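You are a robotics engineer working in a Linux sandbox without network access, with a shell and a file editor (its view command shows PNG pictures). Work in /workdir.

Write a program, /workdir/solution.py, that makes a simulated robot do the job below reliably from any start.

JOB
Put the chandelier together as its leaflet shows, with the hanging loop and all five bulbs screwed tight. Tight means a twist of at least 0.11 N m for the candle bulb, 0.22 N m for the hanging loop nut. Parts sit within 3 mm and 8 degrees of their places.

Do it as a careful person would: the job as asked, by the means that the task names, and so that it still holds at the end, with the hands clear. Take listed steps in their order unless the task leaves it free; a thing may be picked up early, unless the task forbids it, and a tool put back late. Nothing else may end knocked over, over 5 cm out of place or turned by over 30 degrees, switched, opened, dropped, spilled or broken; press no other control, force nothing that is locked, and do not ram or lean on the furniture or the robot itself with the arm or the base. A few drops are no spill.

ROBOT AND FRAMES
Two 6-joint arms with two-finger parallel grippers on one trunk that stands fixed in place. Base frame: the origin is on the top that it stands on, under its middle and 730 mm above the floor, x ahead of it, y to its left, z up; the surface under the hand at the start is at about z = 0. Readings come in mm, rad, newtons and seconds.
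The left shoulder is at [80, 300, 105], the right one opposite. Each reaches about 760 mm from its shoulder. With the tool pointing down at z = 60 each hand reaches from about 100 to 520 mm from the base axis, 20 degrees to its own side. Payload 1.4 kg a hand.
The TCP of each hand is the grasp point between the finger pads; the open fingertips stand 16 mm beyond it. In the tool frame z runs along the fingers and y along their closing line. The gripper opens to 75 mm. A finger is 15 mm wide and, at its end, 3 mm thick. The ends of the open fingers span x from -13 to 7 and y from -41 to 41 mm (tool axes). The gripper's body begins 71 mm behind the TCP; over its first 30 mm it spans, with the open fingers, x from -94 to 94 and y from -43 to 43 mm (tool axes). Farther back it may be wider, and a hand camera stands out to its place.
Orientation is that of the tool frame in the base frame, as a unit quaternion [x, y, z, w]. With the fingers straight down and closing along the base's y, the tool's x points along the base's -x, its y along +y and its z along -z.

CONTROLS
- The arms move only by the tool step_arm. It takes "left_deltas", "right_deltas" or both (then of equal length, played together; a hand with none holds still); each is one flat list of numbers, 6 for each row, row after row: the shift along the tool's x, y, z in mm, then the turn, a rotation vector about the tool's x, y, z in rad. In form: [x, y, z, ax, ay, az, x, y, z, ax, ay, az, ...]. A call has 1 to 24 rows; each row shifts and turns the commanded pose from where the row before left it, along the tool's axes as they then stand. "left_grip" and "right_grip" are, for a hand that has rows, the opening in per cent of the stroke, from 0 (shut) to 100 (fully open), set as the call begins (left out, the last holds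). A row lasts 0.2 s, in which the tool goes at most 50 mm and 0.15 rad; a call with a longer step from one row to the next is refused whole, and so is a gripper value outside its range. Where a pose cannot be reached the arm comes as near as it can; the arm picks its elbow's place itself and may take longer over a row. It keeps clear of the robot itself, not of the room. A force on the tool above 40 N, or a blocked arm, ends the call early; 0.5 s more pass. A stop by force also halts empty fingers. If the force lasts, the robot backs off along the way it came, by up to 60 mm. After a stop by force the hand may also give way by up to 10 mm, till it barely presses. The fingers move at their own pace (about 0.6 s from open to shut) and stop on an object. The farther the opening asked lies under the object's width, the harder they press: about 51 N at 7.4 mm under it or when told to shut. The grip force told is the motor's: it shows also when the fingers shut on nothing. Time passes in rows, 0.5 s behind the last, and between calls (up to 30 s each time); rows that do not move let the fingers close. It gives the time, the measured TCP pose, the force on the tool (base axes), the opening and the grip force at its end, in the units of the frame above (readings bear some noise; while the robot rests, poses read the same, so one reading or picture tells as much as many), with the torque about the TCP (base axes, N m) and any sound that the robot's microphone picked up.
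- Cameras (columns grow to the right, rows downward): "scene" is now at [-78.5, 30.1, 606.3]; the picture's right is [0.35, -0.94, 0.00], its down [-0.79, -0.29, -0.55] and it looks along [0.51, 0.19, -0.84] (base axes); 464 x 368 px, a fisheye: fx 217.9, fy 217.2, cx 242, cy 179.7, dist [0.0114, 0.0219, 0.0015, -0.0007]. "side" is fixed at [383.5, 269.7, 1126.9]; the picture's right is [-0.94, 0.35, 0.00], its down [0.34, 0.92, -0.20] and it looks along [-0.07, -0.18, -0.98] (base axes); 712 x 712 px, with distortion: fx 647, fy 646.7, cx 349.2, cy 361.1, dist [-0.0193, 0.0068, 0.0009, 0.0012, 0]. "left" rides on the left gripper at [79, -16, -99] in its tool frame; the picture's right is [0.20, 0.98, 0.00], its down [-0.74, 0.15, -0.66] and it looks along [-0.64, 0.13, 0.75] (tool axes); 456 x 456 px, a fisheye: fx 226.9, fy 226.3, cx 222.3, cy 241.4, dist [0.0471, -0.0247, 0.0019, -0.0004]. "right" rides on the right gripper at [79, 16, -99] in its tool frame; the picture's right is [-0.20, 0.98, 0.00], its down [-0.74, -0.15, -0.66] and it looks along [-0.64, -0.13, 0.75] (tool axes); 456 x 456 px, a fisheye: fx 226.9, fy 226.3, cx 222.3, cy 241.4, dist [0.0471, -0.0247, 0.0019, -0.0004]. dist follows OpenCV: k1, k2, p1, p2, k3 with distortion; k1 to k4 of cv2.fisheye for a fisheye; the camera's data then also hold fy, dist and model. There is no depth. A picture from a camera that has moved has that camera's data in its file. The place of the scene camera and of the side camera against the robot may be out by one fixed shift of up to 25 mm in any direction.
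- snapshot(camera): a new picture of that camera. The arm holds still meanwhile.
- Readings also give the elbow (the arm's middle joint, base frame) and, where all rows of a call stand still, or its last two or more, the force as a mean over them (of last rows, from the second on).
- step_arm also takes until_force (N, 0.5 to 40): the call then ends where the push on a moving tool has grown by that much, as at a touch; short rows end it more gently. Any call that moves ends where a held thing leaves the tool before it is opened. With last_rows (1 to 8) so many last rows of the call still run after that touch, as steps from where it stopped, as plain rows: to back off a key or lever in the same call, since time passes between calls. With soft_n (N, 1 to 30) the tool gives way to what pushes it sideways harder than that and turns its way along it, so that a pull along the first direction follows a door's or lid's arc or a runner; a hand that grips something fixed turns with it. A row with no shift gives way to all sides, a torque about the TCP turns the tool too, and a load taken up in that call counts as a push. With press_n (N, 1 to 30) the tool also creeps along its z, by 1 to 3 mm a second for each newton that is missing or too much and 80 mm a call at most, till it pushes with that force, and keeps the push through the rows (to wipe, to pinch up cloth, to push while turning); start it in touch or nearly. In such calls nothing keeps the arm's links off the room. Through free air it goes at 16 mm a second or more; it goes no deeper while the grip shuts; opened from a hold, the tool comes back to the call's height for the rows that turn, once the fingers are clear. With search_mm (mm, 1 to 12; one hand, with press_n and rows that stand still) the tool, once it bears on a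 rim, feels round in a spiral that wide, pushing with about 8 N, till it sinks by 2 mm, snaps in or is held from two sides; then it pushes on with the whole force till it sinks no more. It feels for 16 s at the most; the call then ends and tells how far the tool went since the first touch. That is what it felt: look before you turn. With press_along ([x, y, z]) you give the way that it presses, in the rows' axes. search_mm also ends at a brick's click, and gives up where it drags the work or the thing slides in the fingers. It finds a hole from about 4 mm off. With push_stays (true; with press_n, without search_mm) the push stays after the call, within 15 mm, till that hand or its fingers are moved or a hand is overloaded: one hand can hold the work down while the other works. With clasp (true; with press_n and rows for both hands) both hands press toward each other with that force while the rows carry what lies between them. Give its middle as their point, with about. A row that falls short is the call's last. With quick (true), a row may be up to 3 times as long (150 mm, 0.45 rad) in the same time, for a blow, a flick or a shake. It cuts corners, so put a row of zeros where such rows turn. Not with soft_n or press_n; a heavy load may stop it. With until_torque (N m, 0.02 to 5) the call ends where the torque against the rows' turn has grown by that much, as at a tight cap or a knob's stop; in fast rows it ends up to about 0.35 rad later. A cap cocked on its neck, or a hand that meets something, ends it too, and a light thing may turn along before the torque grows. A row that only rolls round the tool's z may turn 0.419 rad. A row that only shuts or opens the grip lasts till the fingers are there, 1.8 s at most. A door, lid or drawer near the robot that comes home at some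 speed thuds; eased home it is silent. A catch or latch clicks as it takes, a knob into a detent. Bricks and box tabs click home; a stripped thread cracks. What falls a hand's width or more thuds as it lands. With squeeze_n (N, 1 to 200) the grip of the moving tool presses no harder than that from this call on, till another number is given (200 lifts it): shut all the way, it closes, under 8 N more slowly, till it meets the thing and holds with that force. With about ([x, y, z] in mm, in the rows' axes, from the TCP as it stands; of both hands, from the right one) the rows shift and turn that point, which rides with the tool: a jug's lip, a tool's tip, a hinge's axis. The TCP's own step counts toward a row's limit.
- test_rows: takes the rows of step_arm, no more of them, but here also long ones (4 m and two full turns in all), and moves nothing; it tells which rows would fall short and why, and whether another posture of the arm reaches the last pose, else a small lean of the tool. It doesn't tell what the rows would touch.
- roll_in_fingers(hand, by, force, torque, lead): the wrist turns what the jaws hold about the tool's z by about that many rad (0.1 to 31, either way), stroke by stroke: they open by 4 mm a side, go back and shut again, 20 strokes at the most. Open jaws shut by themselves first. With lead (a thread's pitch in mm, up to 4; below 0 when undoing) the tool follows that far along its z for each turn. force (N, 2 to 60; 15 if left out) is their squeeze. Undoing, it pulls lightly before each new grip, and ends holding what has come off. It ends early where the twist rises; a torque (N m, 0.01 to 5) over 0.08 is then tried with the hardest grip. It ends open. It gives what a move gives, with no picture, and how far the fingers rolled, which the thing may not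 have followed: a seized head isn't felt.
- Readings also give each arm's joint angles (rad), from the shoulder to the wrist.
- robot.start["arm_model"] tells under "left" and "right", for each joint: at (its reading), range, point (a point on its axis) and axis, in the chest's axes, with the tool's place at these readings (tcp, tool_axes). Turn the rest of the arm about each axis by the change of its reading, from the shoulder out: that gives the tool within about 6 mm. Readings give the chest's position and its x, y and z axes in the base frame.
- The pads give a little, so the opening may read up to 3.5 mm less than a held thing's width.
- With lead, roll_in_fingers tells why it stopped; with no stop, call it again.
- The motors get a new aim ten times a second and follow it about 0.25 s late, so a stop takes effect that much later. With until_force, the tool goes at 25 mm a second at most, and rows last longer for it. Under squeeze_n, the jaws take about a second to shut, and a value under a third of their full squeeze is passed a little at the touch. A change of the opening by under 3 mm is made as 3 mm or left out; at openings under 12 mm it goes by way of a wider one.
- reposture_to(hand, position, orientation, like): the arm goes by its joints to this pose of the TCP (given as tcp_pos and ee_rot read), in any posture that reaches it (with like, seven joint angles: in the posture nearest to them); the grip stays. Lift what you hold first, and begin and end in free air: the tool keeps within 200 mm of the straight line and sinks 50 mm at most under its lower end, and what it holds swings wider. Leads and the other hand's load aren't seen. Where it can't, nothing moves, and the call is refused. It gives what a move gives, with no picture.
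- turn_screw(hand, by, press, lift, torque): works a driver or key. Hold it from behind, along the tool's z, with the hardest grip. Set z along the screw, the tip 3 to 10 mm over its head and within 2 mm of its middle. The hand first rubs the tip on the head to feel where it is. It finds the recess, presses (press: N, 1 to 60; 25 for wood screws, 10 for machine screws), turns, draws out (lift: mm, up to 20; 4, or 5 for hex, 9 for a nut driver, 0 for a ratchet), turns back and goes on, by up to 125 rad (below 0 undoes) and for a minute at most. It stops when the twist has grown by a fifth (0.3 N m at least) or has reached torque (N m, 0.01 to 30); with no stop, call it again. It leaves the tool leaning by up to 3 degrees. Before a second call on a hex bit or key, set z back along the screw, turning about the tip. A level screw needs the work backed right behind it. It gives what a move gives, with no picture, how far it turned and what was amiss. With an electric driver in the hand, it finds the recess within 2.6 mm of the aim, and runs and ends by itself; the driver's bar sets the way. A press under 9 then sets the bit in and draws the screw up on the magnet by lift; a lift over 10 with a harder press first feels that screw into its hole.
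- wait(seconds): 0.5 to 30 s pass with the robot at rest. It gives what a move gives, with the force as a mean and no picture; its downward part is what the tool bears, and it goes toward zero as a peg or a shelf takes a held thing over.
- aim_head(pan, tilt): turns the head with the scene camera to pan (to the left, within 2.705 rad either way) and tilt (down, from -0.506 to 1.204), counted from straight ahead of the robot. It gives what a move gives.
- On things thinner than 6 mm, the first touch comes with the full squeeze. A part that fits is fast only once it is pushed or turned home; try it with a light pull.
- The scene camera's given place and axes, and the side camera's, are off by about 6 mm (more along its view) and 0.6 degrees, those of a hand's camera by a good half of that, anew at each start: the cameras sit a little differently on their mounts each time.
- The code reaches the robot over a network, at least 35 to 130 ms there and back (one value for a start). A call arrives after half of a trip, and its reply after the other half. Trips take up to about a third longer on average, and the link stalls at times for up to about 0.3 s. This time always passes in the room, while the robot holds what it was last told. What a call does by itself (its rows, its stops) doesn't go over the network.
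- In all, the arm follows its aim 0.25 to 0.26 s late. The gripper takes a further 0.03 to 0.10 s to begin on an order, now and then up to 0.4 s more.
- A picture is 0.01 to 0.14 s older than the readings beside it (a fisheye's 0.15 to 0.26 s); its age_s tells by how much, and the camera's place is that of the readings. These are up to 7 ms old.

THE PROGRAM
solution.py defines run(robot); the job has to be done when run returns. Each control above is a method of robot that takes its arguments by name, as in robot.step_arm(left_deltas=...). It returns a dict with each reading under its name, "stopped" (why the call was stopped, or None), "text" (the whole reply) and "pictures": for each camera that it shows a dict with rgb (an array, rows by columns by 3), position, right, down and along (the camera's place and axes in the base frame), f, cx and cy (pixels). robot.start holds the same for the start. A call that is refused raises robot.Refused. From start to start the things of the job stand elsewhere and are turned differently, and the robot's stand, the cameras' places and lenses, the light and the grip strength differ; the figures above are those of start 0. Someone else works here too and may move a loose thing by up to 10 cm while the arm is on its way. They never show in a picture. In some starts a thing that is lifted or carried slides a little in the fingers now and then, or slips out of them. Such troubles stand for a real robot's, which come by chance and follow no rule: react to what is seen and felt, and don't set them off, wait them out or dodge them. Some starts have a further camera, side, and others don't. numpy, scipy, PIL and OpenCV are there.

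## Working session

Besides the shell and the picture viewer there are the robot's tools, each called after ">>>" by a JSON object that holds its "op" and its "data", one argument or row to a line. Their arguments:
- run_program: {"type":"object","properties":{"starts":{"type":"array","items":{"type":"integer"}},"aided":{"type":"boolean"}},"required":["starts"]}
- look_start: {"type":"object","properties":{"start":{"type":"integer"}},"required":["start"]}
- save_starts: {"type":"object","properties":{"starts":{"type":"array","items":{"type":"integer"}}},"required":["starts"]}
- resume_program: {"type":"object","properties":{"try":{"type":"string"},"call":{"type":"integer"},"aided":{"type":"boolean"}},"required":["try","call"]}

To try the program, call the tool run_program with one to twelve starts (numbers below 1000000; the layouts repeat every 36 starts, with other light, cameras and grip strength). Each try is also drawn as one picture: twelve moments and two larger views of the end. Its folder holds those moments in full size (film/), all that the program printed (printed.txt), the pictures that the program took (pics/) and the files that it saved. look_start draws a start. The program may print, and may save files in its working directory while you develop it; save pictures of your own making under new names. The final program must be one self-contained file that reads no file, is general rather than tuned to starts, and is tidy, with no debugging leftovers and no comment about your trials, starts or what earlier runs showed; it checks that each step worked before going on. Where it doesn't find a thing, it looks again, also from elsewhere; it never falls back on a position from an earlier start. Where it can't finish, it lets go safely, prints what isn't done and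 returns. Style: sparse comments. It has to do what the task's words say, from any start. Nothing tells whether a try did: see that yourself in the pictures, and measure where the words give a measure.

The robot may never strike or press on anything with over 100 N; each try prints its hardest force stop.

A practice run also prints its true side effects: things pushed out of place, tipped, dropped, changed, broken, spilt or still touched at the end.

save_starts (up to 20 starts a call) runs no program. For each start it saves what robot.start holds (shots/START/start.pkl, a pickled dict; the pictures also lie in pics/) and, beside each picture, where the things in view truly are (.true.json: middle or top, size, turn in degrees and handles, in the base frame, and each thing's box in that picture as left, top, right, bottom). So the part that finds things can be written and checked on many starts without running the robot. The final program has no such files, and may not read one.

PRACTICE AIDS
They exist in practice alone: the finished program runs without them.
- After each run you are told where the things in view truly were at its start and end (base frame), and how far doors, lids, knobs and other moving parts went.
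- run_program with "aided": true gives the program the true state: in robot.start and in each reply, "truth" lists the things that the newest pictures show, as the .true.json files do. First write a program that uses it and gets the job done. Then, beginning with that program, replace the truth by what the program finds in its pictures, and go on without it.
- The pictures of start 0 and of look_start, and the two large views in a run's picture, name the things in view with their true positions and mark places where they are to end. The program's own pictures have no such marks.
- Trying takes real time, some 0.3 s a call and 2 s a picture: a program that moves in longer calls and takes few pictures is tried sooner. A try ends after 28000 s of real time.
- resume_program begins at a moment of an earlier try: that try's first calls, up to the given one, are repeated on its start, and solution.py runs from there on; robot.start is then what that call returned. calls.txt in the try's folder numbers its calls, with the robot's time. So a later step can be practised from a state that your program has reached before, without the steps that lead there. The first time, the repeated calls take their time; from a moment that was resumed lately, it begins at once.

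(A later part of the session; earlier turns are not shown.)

View /workdir/view/a.png

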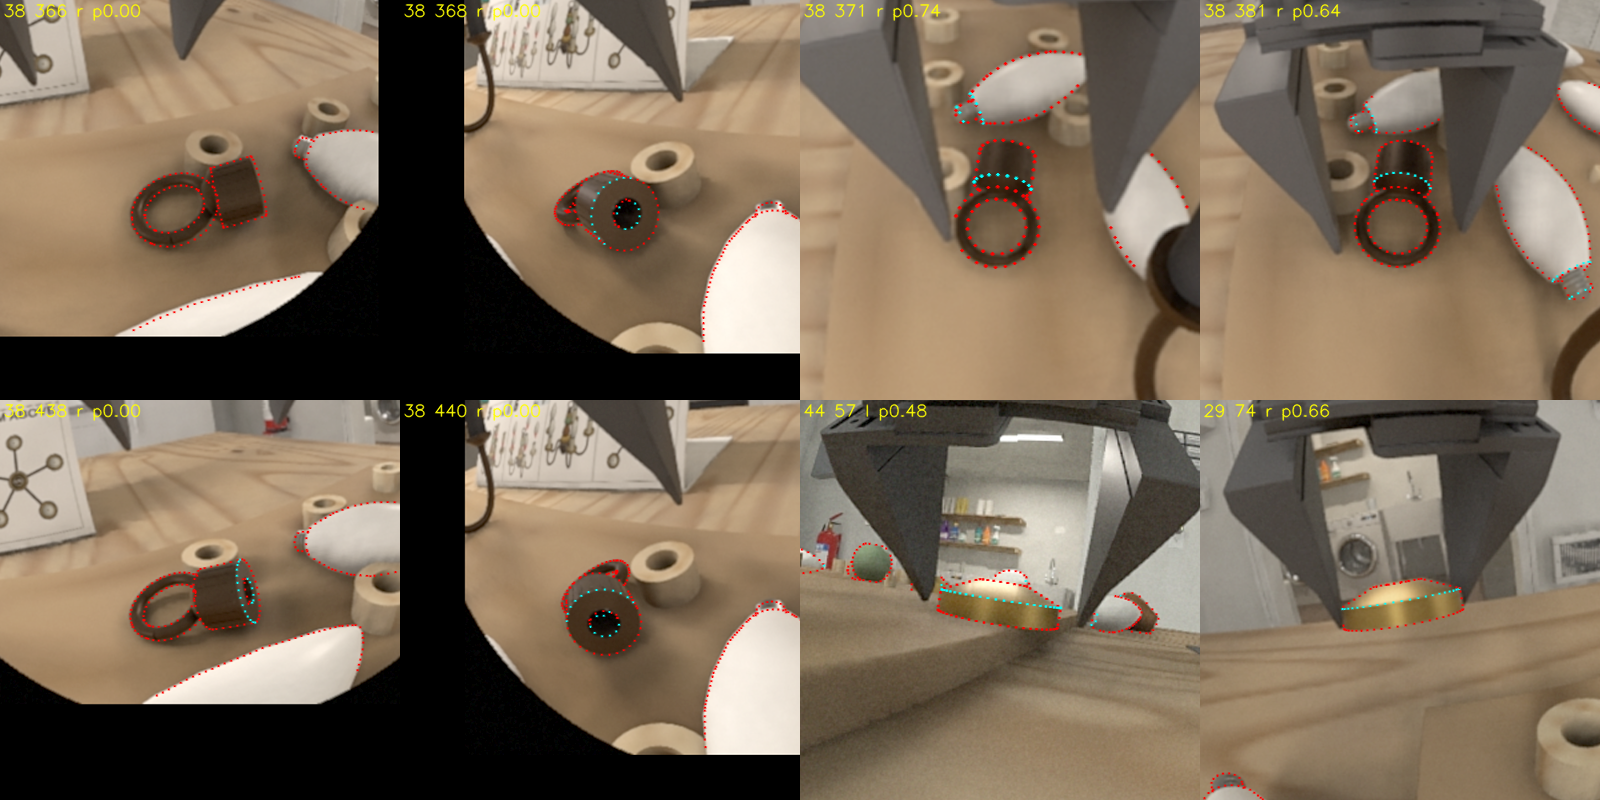

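```bash
cd /workdir && wc -l src/*.py && cat src/a_geometry.py src/b_shapes.py src/c_parts.py
```

```text
   163 src/a_geometry.py
   229 src/b_shapes.py
    95 src/c_parts.py
   221 src/d_vision.py
   222 src/e_model.py
   267 src/f_search.py
   199 src/g_arm.py
   207 src/h_plan.py
   246 src/i_bench.py
   351 src/j_hands.py
    96 src/k_plan.py
   139 src/l_job.py
    13 src/m_run.py
  2448 total
"""Assembles the chandelier with two soft arms, guided by the hand cameras.

Known shapes are fitted to edges in the pictures. This calibrates the arms, finds the
parts, and lines a held part up with its seat. Lengths are mm and angles rad.
"""
import itertools
from collections import Counter, namedtuple
from contextlib import suppress
from functools import cached_property

import cv2
import numpy as np
from scipy.spatial import ConvexHull
from scipy.spatial.transform import Rotation

cv2.setNumThreads(1)

# ---------------------------------------------------------------- geometry

UP = np.array([0.0, 0.0, 1.0])
EYE = np.eye(4)
norm = np.linalg.norm


def unit(v):
    v = np.asarray(v, float)
    return v / (norm(v, axis=-1, keepdims=True) + 1e-12)


def wrap(angle):
    return (angle + np.pi) % (2 * np.pi) - np.pi


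def turn(axis, angle):
    """Rotation about coordinate axis 0, 1 or 2, as a pose; angle may be an array."""
    angle = np.asarray(angle, float)
    T = np.tile(EYE, angle.shape + (1, 1))
    i, j = (axis + 1) % 3, (axis + 2) % 3
    T[..., i, i] = T[..., j, j] = np.cos(angle)
    T[..., j, i] = np.sin(angle)
    T[..., i, j] = -T[..., j, i]
    return T


def shift(x, y=None, z=None):
    p = np.asarray(x, float) if y is None else np.stack(np.broadcast_arrays(x, y, z), -1)
    T = np.tile(EYE, p.shape[:-1] + (1, 1))
    T[..., :3, 3] = p
    return T


def inverse(T):
    out = np.zeros_like(T)
    out[..., :3, :3] = np.swapaxes(T[..., :3, :3], -1, -2)
    out[..., :3, 3] = -np.einsum("...ji,...j->...i", T[..., :3, :3], T[..., :3, 3])
    out[..., 3, 3] = 1
    return out


def apply(T, points):
    return np.asarray(points, float) @ T[:3, :3].T + T[:3, 3]


def twist(x):
    """The pose with shift x[:3] and rotation vector x[3:]."""
    T = shift(x[:3])
    T[:3, :3] = cv2.Rodrigues(np.array(x[3:6], float))[0]
    return T


def untwist(T):
    return np.r_[T[:3, 3], Rotation.from_matrix(T[:3, :3]).as_rotvec()]


def nudged(T, x):
    """T shifted by x[:3] and turned about its own origin by x[3:], both in outer axes."""
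    out = twist(np.r_[0, 0, 0, x[3:6]]) @ T
    out[:3, 3] = T[:3, 3] + x[:3]
    return out


def offset(A, B):
    """The x for which nudged(A, x) is B."""
    return np.r_[B[:3, 3] - A[:3, 3], Rotation.from_matrix(B[:3, :3] @ A[:3, :3].T).as_rotvec()]


def along(point, axis):
    """A pose at point with its z along axis and its x level."""
    z = unit(axis)
    x = np.cross(UP, z)
    x = unit(x) if norm(x) > 1e-6 else np.array([1.0, 0, 0])
    T = shift(point)
    T[:3, :3] = np.stack([x, np.cross(z, x), z], 1)
    return T


def angle_between(a, b):
    return np.arccos(np.clip(np.sum(unit(a) * unit(b), -1), -1, 1))


# ---------------------------------------------------------------- kinematics

SIDES = {"left": 1, "right": -1}
LOW = np.array([-2.5, -1.5, -1.5, -3.05, -1.5, -2.02])
HIGH = np.array([2.5, 2.0, 1.4, -0.07, 1.5, 2.02])
LINKS = [(0, 0, 0), (20, 0, 0), (0, 0, 264), (245, 0, 60), (0, 0, -74), (0, 0, 0)]
AXES = [2, 1, 1, 1, 0, 2]
FLIP = turn(1, np.pi)
FLANGE = shift(-44, 0, -166.25) @ FLIP


def shoulder(side):
    return np.array([60.0, 300.0 * SIDES[side], 105.0])


def link_poses(side, q):
    """The poses of the six links and of the tool; q may hold many postures."""
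    q = np.asarray(q, float)
    T, out = shift(shoulder(side)), []
    for i in range(6):
        T = T @ shift(LINKS[i]) @ turn(AXES[i], q[..., i])
        out.append(T)
    return out + [T @ FLANGE]


def forward(side, q):
    return link_poses(side, q)[-1]


def jacobian(side, q):
    poses = link_poses(side, q)
    axes = np.array([T[:3, a] for T, a in zip(poses, AXES)])
    arms = poses[-1][:3, 3] - np.array([T[:3, 3] for T in poses[:6]])
    return np.vstack([np.cross(axes, arms).T, axes.T])


def solve_joints(side, T, zero=0.0):
    """Joint angles for tool poses T, and how far each posture stays inside its limits."""
    W = T @ inverse(FLANGE)
    w = W[..., :3, 3] - shoulder(side)
    q1 = np.arctan2(w[..., 1], w[..., 0])
    M = turn(2, -q1) @ W
    q5 = np.arcsin(np.clip(-M[..., 1, 2], -1, 1))
    pitch = np.arctan2(M[..., 0, 2], M[..., 2, 2])
    q6 = np.arctan2(M[..., 1, 0], M[..., 1, 1])
    x = np.hypot(w[..., 0], w[..., 1]) - 20 + 74 * np.sin(pitch)
    z = w[..., 2] + 74 * np.cos(pitch)
    fore = np.hypot(245, 60)
    c = (x * x + z * z - 264 ** 2 - fore ** 2) / (2 * 264 * fore)
    bend = np.arccos(np.clip(c, -1, 1))
    q2 = np.arctan2(x, z) - np.arctan2(fore * np.sin(bend), 264 + fore * np.cos(bend))
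    q3 = bend - np.arctan2(245, 60)
    q = np.stack([q1, q2, q3, pitch - q2 - q3, q5, q6], -1)
    room = np.minimum(q - zero - LOW, HIGH - q + zero).min(-1)
    room = np.minimum(room, np.minimum(bend - 0.3, (np.hypot(w[..., 0], w[..., 1]) - 40) / 200))
    return q, room


def tool_pose(point, heading, tilt, roll=0.0):
    """The tool at point, leaning by tilt from straight down so as to point toward heading."""
    return shift(point) @ turn(2, heading) @ turn(1, -np.asarray(tilt)) @ turn(2, roll) @ FLIP


# ---------------------------------------------------------------- shapes
# distance() is the signed distance of points. outline() gives, for an eye, points on the
# shape's edges, their outward directions across the line of sight, whether each is an inner
# crease, and the finish that lies inside it.


class Field:
    """Tabulated distance to a line in a plane, negative inside if the line is closed."""
    CELL, RIM = 0.5, 12

    def __init__(self, line, closed):
        self.low = line.min(0) - self.RIM
        self.size = np.ceil((np.ptp(line, axis=0) + 2 * self.RIM) / self.CELL)
        grid = np.stack(np.meshgrid(*[np.arange(n + 1) for n in self.size], indexing="ij"), -1)
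        grid = grid * self.CELL + self.low
        ends = np.roll(line, -1, 0)
        d = np.full(grid.shape[:2], 1e9)
        inside = np.zeros(d.shape, bool)
        for a, b in zip(line, ends if closed else ends[:-1]):
            if a[0] or b[0] or not closed:
                t = np.clip((grid - a) @ (b - a) / ((b - a) @ (b - a)), 0, 1)
                d = np.minimum(d, norm(grid - a - t[..., None] * (b - a), axis=-1))
            if closed and a[1] != b[1]:
                cross = a[0] + (grid[..., 1] - a[1]) * (b[0] - a[0]) / (b[1] - a[1])
                inside ^= ((a[1] > grid[..., 1]) != (b[1] > grid[..., 1])) & (grid[..., 0] < cross)
        self.table = np.where(inside, -d, d).astype(np.float32)

    def __call__(self, u, v):
        u, v = (u - self.low[0]) / self.CELL, (v - self.low[1]) / self.CELL
        i, j = np.clip(u, 0, self.size[0]), np.clip(v, 0, self.size[1])
        d = self.table[(i + 0.5).astype(int), (j + 0.5).astype(int)]
        return d + self.CELL * np.hypot(u - i, v - j)


def spread(lengths, step):
    """Evenly spaced samples on pieces of these lengths: the piece and the fraction of each."""
    counts = np.maximum(np.round(lengths / step), 1).astype(int)
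    piece = np.repeat(np.arange(len(counts)), counts)
    first = np.cumsum(counts) - counts
    return piece, (np.arange(len(piece)) - first[piece] + 0.5) / counts[piece]


def joined(outlines):
    return tuple(np.concatenate(x) for x in zip(*outlines))


class Lathe:
    """A turned shape. Its profile of (radius, height) runs anticlockwise."""

    def __init__(self, profile, finish):
        self.line = np.array(profile, float)
        self.finish = finish
        self.steps = np.roll(self.line, -1, 0) - self.line
        self.normals = unit(self.steps[:, ::-1] * [1, -1])
        self.centre = UP * (self.line[:, 1].min() + self.line[:, 1].max()) / 2
        self.radius = norm(self.line - self.centre[1:], axis=1).max()

    @cached_property
    def field(self):
        return Field(self.line, True)

    def distance(self, p):
        return self.field(np.hypot(p[..., 0], p[..., 1]), p[..., 2])

    def outline(self, eye, step):
        def spun(rz, phi):
            return np.stack([rz[:, 0] * np.cos(phi), rz[:, 0] * np.sin(phi), rz[:, 1]], 1)

        k, t = spread(norm(self.steps, axis=1), step)
        rz, n = self.line[k] + t[:, None] * self.steps[k], self.normals[k]
        c = (n[:, 0] * rz[:, 0] + n[:, 1] * (rz[:, 1] - eye[2])) / (n[:, 0] * norm(eye[:2]) + 1e-9)
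        ok = (abs(c) < 1) & (rz[:, 0] > 0)
        half = np.arccos(c[ok])
        phi = np.arctan2(eye[1], eye[0]) + np.r_[half, -half]
        flank, flank_n = spun(np.tile(rz[ok], (2, 1)), phi), spun(np.tile(n[ok], (2, 1)), phi)

        k, t = spread(2 * np.pi * self.line[:, 0], step)
        phi = 2 * np.pi * t
        before, after = self.normals[k - 1], self.normals[k]
        rim, n1, n2 = spun(self.line[k], phi), spun(before, phi), spun(after, phi)
        front1, front2 = ((eye - rim) * n1).sum(1) > 0, ((eye - rim) * n2).sum(1) > 0
        convex = before[:, 0] * after[:, 1] > before[:, 1] * after[:, 0]
        crease = front1 & front2 & ((before * after).sum(1) < 0.8)
        ok = ((front1 != front2) & convex | crease) & (self.line[k, 0] > 0)
        rim_n = unit(np.cross(np.stack([-np.sin(phi), np.cos(phi), 0 * phi], 1), eye - rim))
        rim_n *= np.where((rim_n * (n1 + n2)).sum(1) < 0, -1, 1)[:, None]
        points = np.r_[flank, rim[ok]]
        return (points, np.r_[flank_n, rim_n[ok]], np.r_[np.zeros(len(flank), bool), crease[ok]],
                np.full(len(points), self.finish))


def rod(radius, low, high, finish):
    return Lathe([(0, low), (radius, low), (radius, high), (0, high)], finish)


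class Tube:
    """A round bar bent along a line of (x, z)."""

    def __init__(self, line, thick, finish):
        self.line, self.thick, self.finish = np.array(line, float), thick, finish
        self.points = np.insert(self.line, 1, 0, axis=1)
        self.centre = self.points.mean(0)
        self.radius = norm(self.points - self.centre, axis=1).max() + thick

    @cached_property
    def field(self):
        return Field(self.line, False)

    def distance(self, p):
        return np.hypot(self.field(p[..., 0], p[..., 2]), p[..., 1]) - self.thick

    def outline(self, eye, step):
        steps = np.diff(self.points, axis=0)
        k, t = spread(norm(steps, axis=1), step)
        mid = self.points[k] + t[:, None] * steps[k]
        n = np.cross(unit(steps[k]), unit(eye - mid))
        ok = norm(n, axis=1) > 0.4
        mid, n = np.tile(mid[ok], (2, 1)), np.r_[unit(n[ok]), -unit(n[ok])]
        return mid + self.thick * n, n, np.zeros(len(n), bool), np.full(len(n), self.finish)


class Block:
    """The convex hull of some corners."""

    def __init__(self, corners, finish):
        self.corners, self.finish = np.array(corners, float), finish
        hull = ConvexHull(self.corners)
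        self.planes = np.unique(hull.equations.round(6), axis=0)
        self.centre = (self.corners.min(0) + self.corners.max(0)) / 2
        self.radius = norm(self.corners - self.centre, axis=1).max()
        edges = [(*np.delete(hull.simplices[f], i), f, g) for f, row in enumerate(hull.neighbors)
                 for i, g in enumerate(row) if f < g]
        a, b, f, g = np.array(edges).T
        real = (hull.equations[f, :3] * hull.equations[g, :3]).sum(1) < 0.99999
        self.edges = (self.corners[a[real]], self.corners[b[real]],
                      hull.equations[f[real], :3], hull.equations[g[real], :3])

    def distance(self, p):
        return (p @ self.planes[:, :3].T + self.planes[:, 3]).max(-1)

    def outline(self, eye, step):
        k, t = spread(norm(self.edges[1] - self.edges[0], axis=1), step)
        a, b, n1, n2 = (x[k] for x in self.edges)
        p = a + t[:, None] * (b - a)
        front1, front2 = ((eye - p) * n1).sum(1) > 0, ((eye - p) * n2).sum(1) > 0
        crease = front1 & front2 & ((n1 * n2).sum(1) < 0.8)
        ok = (front1 != front2) | crease
        n = unit(np.cross(b - a, eye - p))
        n *= np.where((n * (n1 + n2)).sum(1) < 0, -1, 1)[:, None]
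        return p[ok], n[ok], crease[ok], np.full(ok.sum(), self.finish)


def box(low, high, finish):
    return Block(list(itertools.product(*zip(low, high))), finish)


class Group:
    """Shapes at poses, repeated evenly round the z axis if copies is over 1."""

    def __init__(self, members, copies=1):
        self.members = [(s, T, inverse(T)) for s, T in members]
        self.copies = copies
        self.turns = turn(2, np.arange(copies) * 2 * np.pi / copies)
        centres = np.array([apply(R @ T, s.centre) for R in self.turns for s, T in members])
        radii = np.array([s.radius for _ in self.turns for s, _ in members])[:, None]
        self.centre = ((centres - radii).min(0) + (centres + radii).max(0)) / 2
        self.radius = (norm(centres - self.centre, axis=1) + radii[:, 0]).max()

    def distance(self, p):
        if self.copies > 1:
            r = np.hypot(p[..., 0], p[..., 1])
            phi = wrap(np.arctan2(p[..., 1], p[..., 0]) * self.copies) / self.copies
            p = np.stack([r * np.cos(phi), r * np.sin(phi), p[..., 2]], -1)
        return np.min([s.distance(apply(back, p)) for s, _, back in self.members], 0)

    def outline(self, eye, step):
        out = []
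        for R, (s, T, _) in itertools.product(self.turns, self.members):
            T = R @ T
            p, n, crease, finish = s.outline(apply(inverse(T), eye), step)
            out.append((apply(T, p), n @ T[:3, :3].T, crease, finish))
        return joined(out)


def skin(shape, step=6.0):
    """Points spread over the surface of a turned shape or a group of them."""
    if isinstance(shape, Group):
        return np.vstack([apply(T, skin(s, step)) for s, T, _ in shape.members])
    k, t = spread(norm(shape.steps, axis=1), 1.5 * step)
    rings = shape.line[k] + (t - 0.5 / np.bincount(k)[k])[:, None] * shape.steps[k]
    k, t = spread(2 * np.pi * rings[:, 0], step)
    return np.stack([rings[k, 0] * np.cos(2 * np.pi * t), rings[k, 0] * np.sin(2 * np.pi * t), rings[k, 1]], 1)


class Thing:
    """A shape at a pose, to be given a berth of margin."""

    def __init__(self, shape, pose, kind=None, margin=0.0):
        self.shape, self.pose, self.kind, self.margin = shape, pose, kind, margin

    @property
    def centre(self):
        return apply(self.pose, self.shape.centre)

    @property
    def axis(self):
        return self.pose[:3, 2]

    def distance(self, p):
        return self.shape.distance((p - self.pose[:3, 3]) @ self.pose[:3, :3])

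    def hides(self, points, eye, slack=0.4):
        """Which points lie behind this thing as seen from eye."""
        length = norm(eye - points, axis=1)
        ray = (eye - points) / length[:, None]
        rel = self.centre - points
        mid = (rel * ray).sum(1)
        half = np.sqrt(np.maximum(self.shape.radius ** 2 - (rel * rel).sum(1) + mid ** 2, 0))
        first, last = np.maximum(mid - half, 1.5), np.minimum(mid + half, length - 15)
        near = np.flatnonzero((half > 0) & (last > first))
        out = np.zeros(len(points), bool)
        if len(near):
            t = np.linspace(0, 1, int(min(self.shape.radius / 1.2, 50)) + 4) ** 1.3
            t = first[near, None] + (last - first)[near, None] * t
            p = points[near, None] + t[..., None] * ray[near, None]
            out[near] = (self.distance(p) < np.minimum(t / 40, 1.0) - slack - 0.3).any(1)
        return out


# ---------------------------------------------------------------- the chandelier and its jig

BRONZE, BLACK, STEEL, BRASS, CREAM, GLASS, WALNUT, GREEN, PINE, PLY, GREY, PAPER, SHADE, GLARE = range(14)
BOARD_TOP = 12.0
ARM_SPAN = 122.0
SOCKET_TOP, COLLAR_TOP, HUB_TOP, STEM_TOP, HOLDER_TOP = 140.0, 80.0, 75.0, 206.0, 16.2

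HUB = Lathe([(0, 10.6), (12.4, 19), (23.9, 35), (30, 48), (30, 68.5), (20.4, 75), (0, 75)], BRONZE)
STEM = Lathe([(0, 75), (4.8, 75), (4.8, 204.5), (3.5, 206), (0, 206)], STEEL)
SOCKET = Lathe([(0, 80), (9.8, 80), (9.8, 140), (7.5, 140), (5.5, 138), (5.5, 128), (0, 128)], BLACK)
COLLAR = Lathe([(0, 69.5), (4.7, 69.5), (14, 76.3), (14, 80), (0, 80)], BRONZE)
BOW = Tube([(29.2, 59.6), (36.8, 61.5), (44.3, 61.5), (51.1, 55.6), (55.3, 44), (59.6, 29.9), (66, 17.1), (73.8, 8.1),
            (83.7, 4.3), (94.6, 4.1), (105.1, 8.2), (113.6, 17.2), (119.4, 30.6), (121.9, 45.7), (122, 70)], 3.9, BRONZE)
FRAME = Group([(HUB, EYE), (STEM, EYE),
               (Group([(SOCKET, shift(ARM_SPAN, 0, 0)), (COLLAR, shift(ARM_SPAN, 0, 0)), (BOW, EYE)], 5), EYE)])

NUT = Lathe([(5.1, 0), (13.1, 0), (13.1, 17.2), (0, 17.2), (0, 16), (5.1, 16)], BRONZE)
RING = Lathe([(15.75 + 2.9 * np.cos(a), 2.9 * np.sin(a)) for a in np.arange(10) * np.pi / 5], BRONZE)
RING_HEIGHT = 35.9
SHAPES = {
    "foot": Lathe([(5.3, 0), (27, 0), (27, 9), (11, 16), (5.3, 16)], BRASS),
    "vase": Lathe([(5.3, 0), (12.4, 0), (19.6, 5.9), (22, 15), (20.2, 25), (16.2, 36), (10.9, 50), (5.3, 50)], WALNUT),
    "ball": Lathe([(5.5, 0)] + [(19.1 * np.cos(a), 17 + 19.6 * np.sin(a)) for a in np.linspace(-1.05, 1.05, 11)]
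                  + [(5.5, 34)], GREEN),
    "neck": Lathe([(5.3, 0), (16, 0), (16, 8.9), (9, 15), (5.3, 15)], BRASS),
    "loop": Group([(NUT, EYE), (RING, shift(0, 0, RING_HEIGHT) @ turn(1, np.pi / 2))]),
    "cup": Lathe([(10.8, 0), (13.7, 0), (26, 4.7), (26, 14), (25, 14), (25, 5.3), (14, 2.7), (10.8, 2.7)], BRASS),
    "sleeve": Lathe([(10.8, 0), (12.5, 0), (12.5, 56), (10.8, 56)], CREAM),
    "bulb": Group([(Lathe([(0, -1), (2, -1), (5.4, 1), (5.4, 11), (0, 11)], STEEL), EYE),
                   (Lathe([(0, 11), (9.1, 11), (11, 15), (14.7, 24), (16.9, 34), (17.5, 44), (16.3, 54), (14.1, 64),
                           (10.1, 74), (5.3, 83), (1.7, 87.2), (0, 87.2)], GLASS), EYE)]),
}

SKINS = {kind: skin(shape) for kind, shape in SHAPES.items()}
COUNTS = Counter(foot=1, vase=1, ball=1, neck=1, loop=1, cup=5, sleeve=5, bulb=5)
FINISHES = {"foot": [BRASS], "vase": [WALNUT], "ball": [GREEN], "neck": [BRASS], "loop": [BRONZE],
            "cup": [BRASS], "sleeve": [CREAM], "bulb": [GLASS]}

BOARD_SIZE = np.array([169.5, 420.0])
PEGS = [(Lathe([(7.2, 0), (14, 0), (14, 16.2), (7.2, 16.2)], PINE),
         [(120, -215), (120, -295), (120, -375), (45, -255), (45, -335)]),
        (Lathe([(0, 0), (4, 0), (4, 10), (0, 10)], PINE), [(-40, -215), (-40, -295), (-40, -375), (-120, -255)]),
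        (Lathe([(0, 0), (8.6, 0), (8.6, 14), (0, 14)], PINE),
         [(-50.5, 250), (-50.5, 315), (-50.5, 380), (-121, 285), (-121, 350)]),
        (Lathe([(0, 0), (12.8, 0), (12.8, 8), (8, 8), (8, 14), (0, 14)], PINE),
         [(35, 290), (35, 375), (120, 205), (120, 290), (120, 375)])]
BOARD = Group([(box((*-BOARD_SIZE, -BOARD_TOP), (*BOARD_SIZE, 0), PLY), EYE)]
              + [(peg, shift(x, y, 0)) for peg, spots in PEGS for x, y in spots])

# A higher bench with things on it stands beyond the board's left end.
NEIGHBOUR = [box((-150, 538, 0), (700, 900, 145), PINE), box((-150, 630, 0), (700, 900, 380), PINE)]
LEAFLET = Block([(x, y, z) for y in (-210, 210) for x, z in ((0, 0), (0, 5), (150, 265), (158, 262), (200, 0))], PAPER)

# Sections of a finger: z, its span in x, its outer face, and its inner face at both ends of the span.
FINGER_SECTIONS = [(16, -4.7, 6.2, 3.6, 0, 0), (0.7, -18.2, 5.2, 4.1, 0, 0.1), (-47, -58.9, 7.6, 21.4, 2.6, 1.1),
                   (-62, -80, 5.9, 24, 3.9, 2)]
FINGERS = {sign: Group([(Block([(x, sign * y, z) for z, x0, x1, outer, y0, y1 in pair
                                for x, y in ((x0, y0), (x0, outer), (x1, y1), (x1, outer))], GREY), EYE)
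                        for pair in zip(FINGER_SECTIONS, FINGER_SECTIONS[1:])]) for sign in (1, -1)}
PALM = Group([(box((-94, -62, -70), (8, 62, -60), GREY), EYE), (box((-88, -46, -92), (3, 46, -70), GREY), EYE),
              (Lathe([(0, -200), (31, -200), (31, -92), (0, -92)], GREY), shift(-44, 0, 0))])


UPPER_ARM, FOREARM, WRIST = rod(38, -35, 300, GREY), rod(38, -35, 285, GREY), rod(52, -110, 35, GREY)
CAMERA = Group([(rod(18, -130, -95, GREY), shift(86, 0, 0)), (Tube([(-20, -126), (80, -126)], 14, GREY), EYE)])
STAND = Group([(box((-34, -101, 0), (40, 101, 18), GREY), EYE), (rod(42, 0, 140, GREY), EYE)])
MAST = Lathe([(0, 0), (70, 0), (70, 50), (42, 140), (42, 700), (0, 700)], GREY)


def hand_things(tool, opening, margin=0.0):
    fingers = [Thing(FINGERS[sign], tool @ shift(0, sign * opening / 2, 0), margin=margin) for sign in (1, -1)]
    return fingers + [Thing(PALM, tool, margin=margin)]


def camera_place(side):
    return np.array([86.0, -17.0 * SIDES[side], -110.0])


def hand_balls(side, opening):
    """Balls (x, y, z, radius) that cover a hand; those far from the fingertips have room to spare."""
    finger = [(14, 1.8, [-4, 0, 4.5]), (8, 2.1, [-9, -3, 3.5]), (0, 2.4, [-15.5, -9, -3, 3.5]),
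              (-10, 4.2, [-22, -14, -6, 2]), (-21, 6.2, [-30, -20, -10, 0]), (-34, 8.5, [-39, -26, -14, -2]),
              (-48, 11, [-49, -34, -19, -4]), (-62, 13, [-80, -62, -44, -25, -6])]
    balls = [(x, s * (opening / 2 + r), z, r) for s in (1, -1) for z, r, xs in finger for x in xs]
    balls += [(x, y, -76, 18) for x in (-78, -56, -32, -8) for y in (-46, -23, 0, 23, 46)]
    balls += [(-44, 0, z, 36) for z in (-115, -150, -185)]
    balls += [(x, -10 * SIDES[side], -126, 12) for x in (5, 25, 45, 65)] + [(*camera_place(side), 24)]
    return np.array(balls, float)


LINK_BALLS = {1: [(0, 0, z, 45) for z in (130, 200, 264)],
              2: [(245 * t, 0, 60 * t, 45) for t in (0.25, 0.5, 0.75, 1)],
              3: [(40, 0, -35, 38), (40, 0, -74, 38), (0, 0, -50, 40)]}
```

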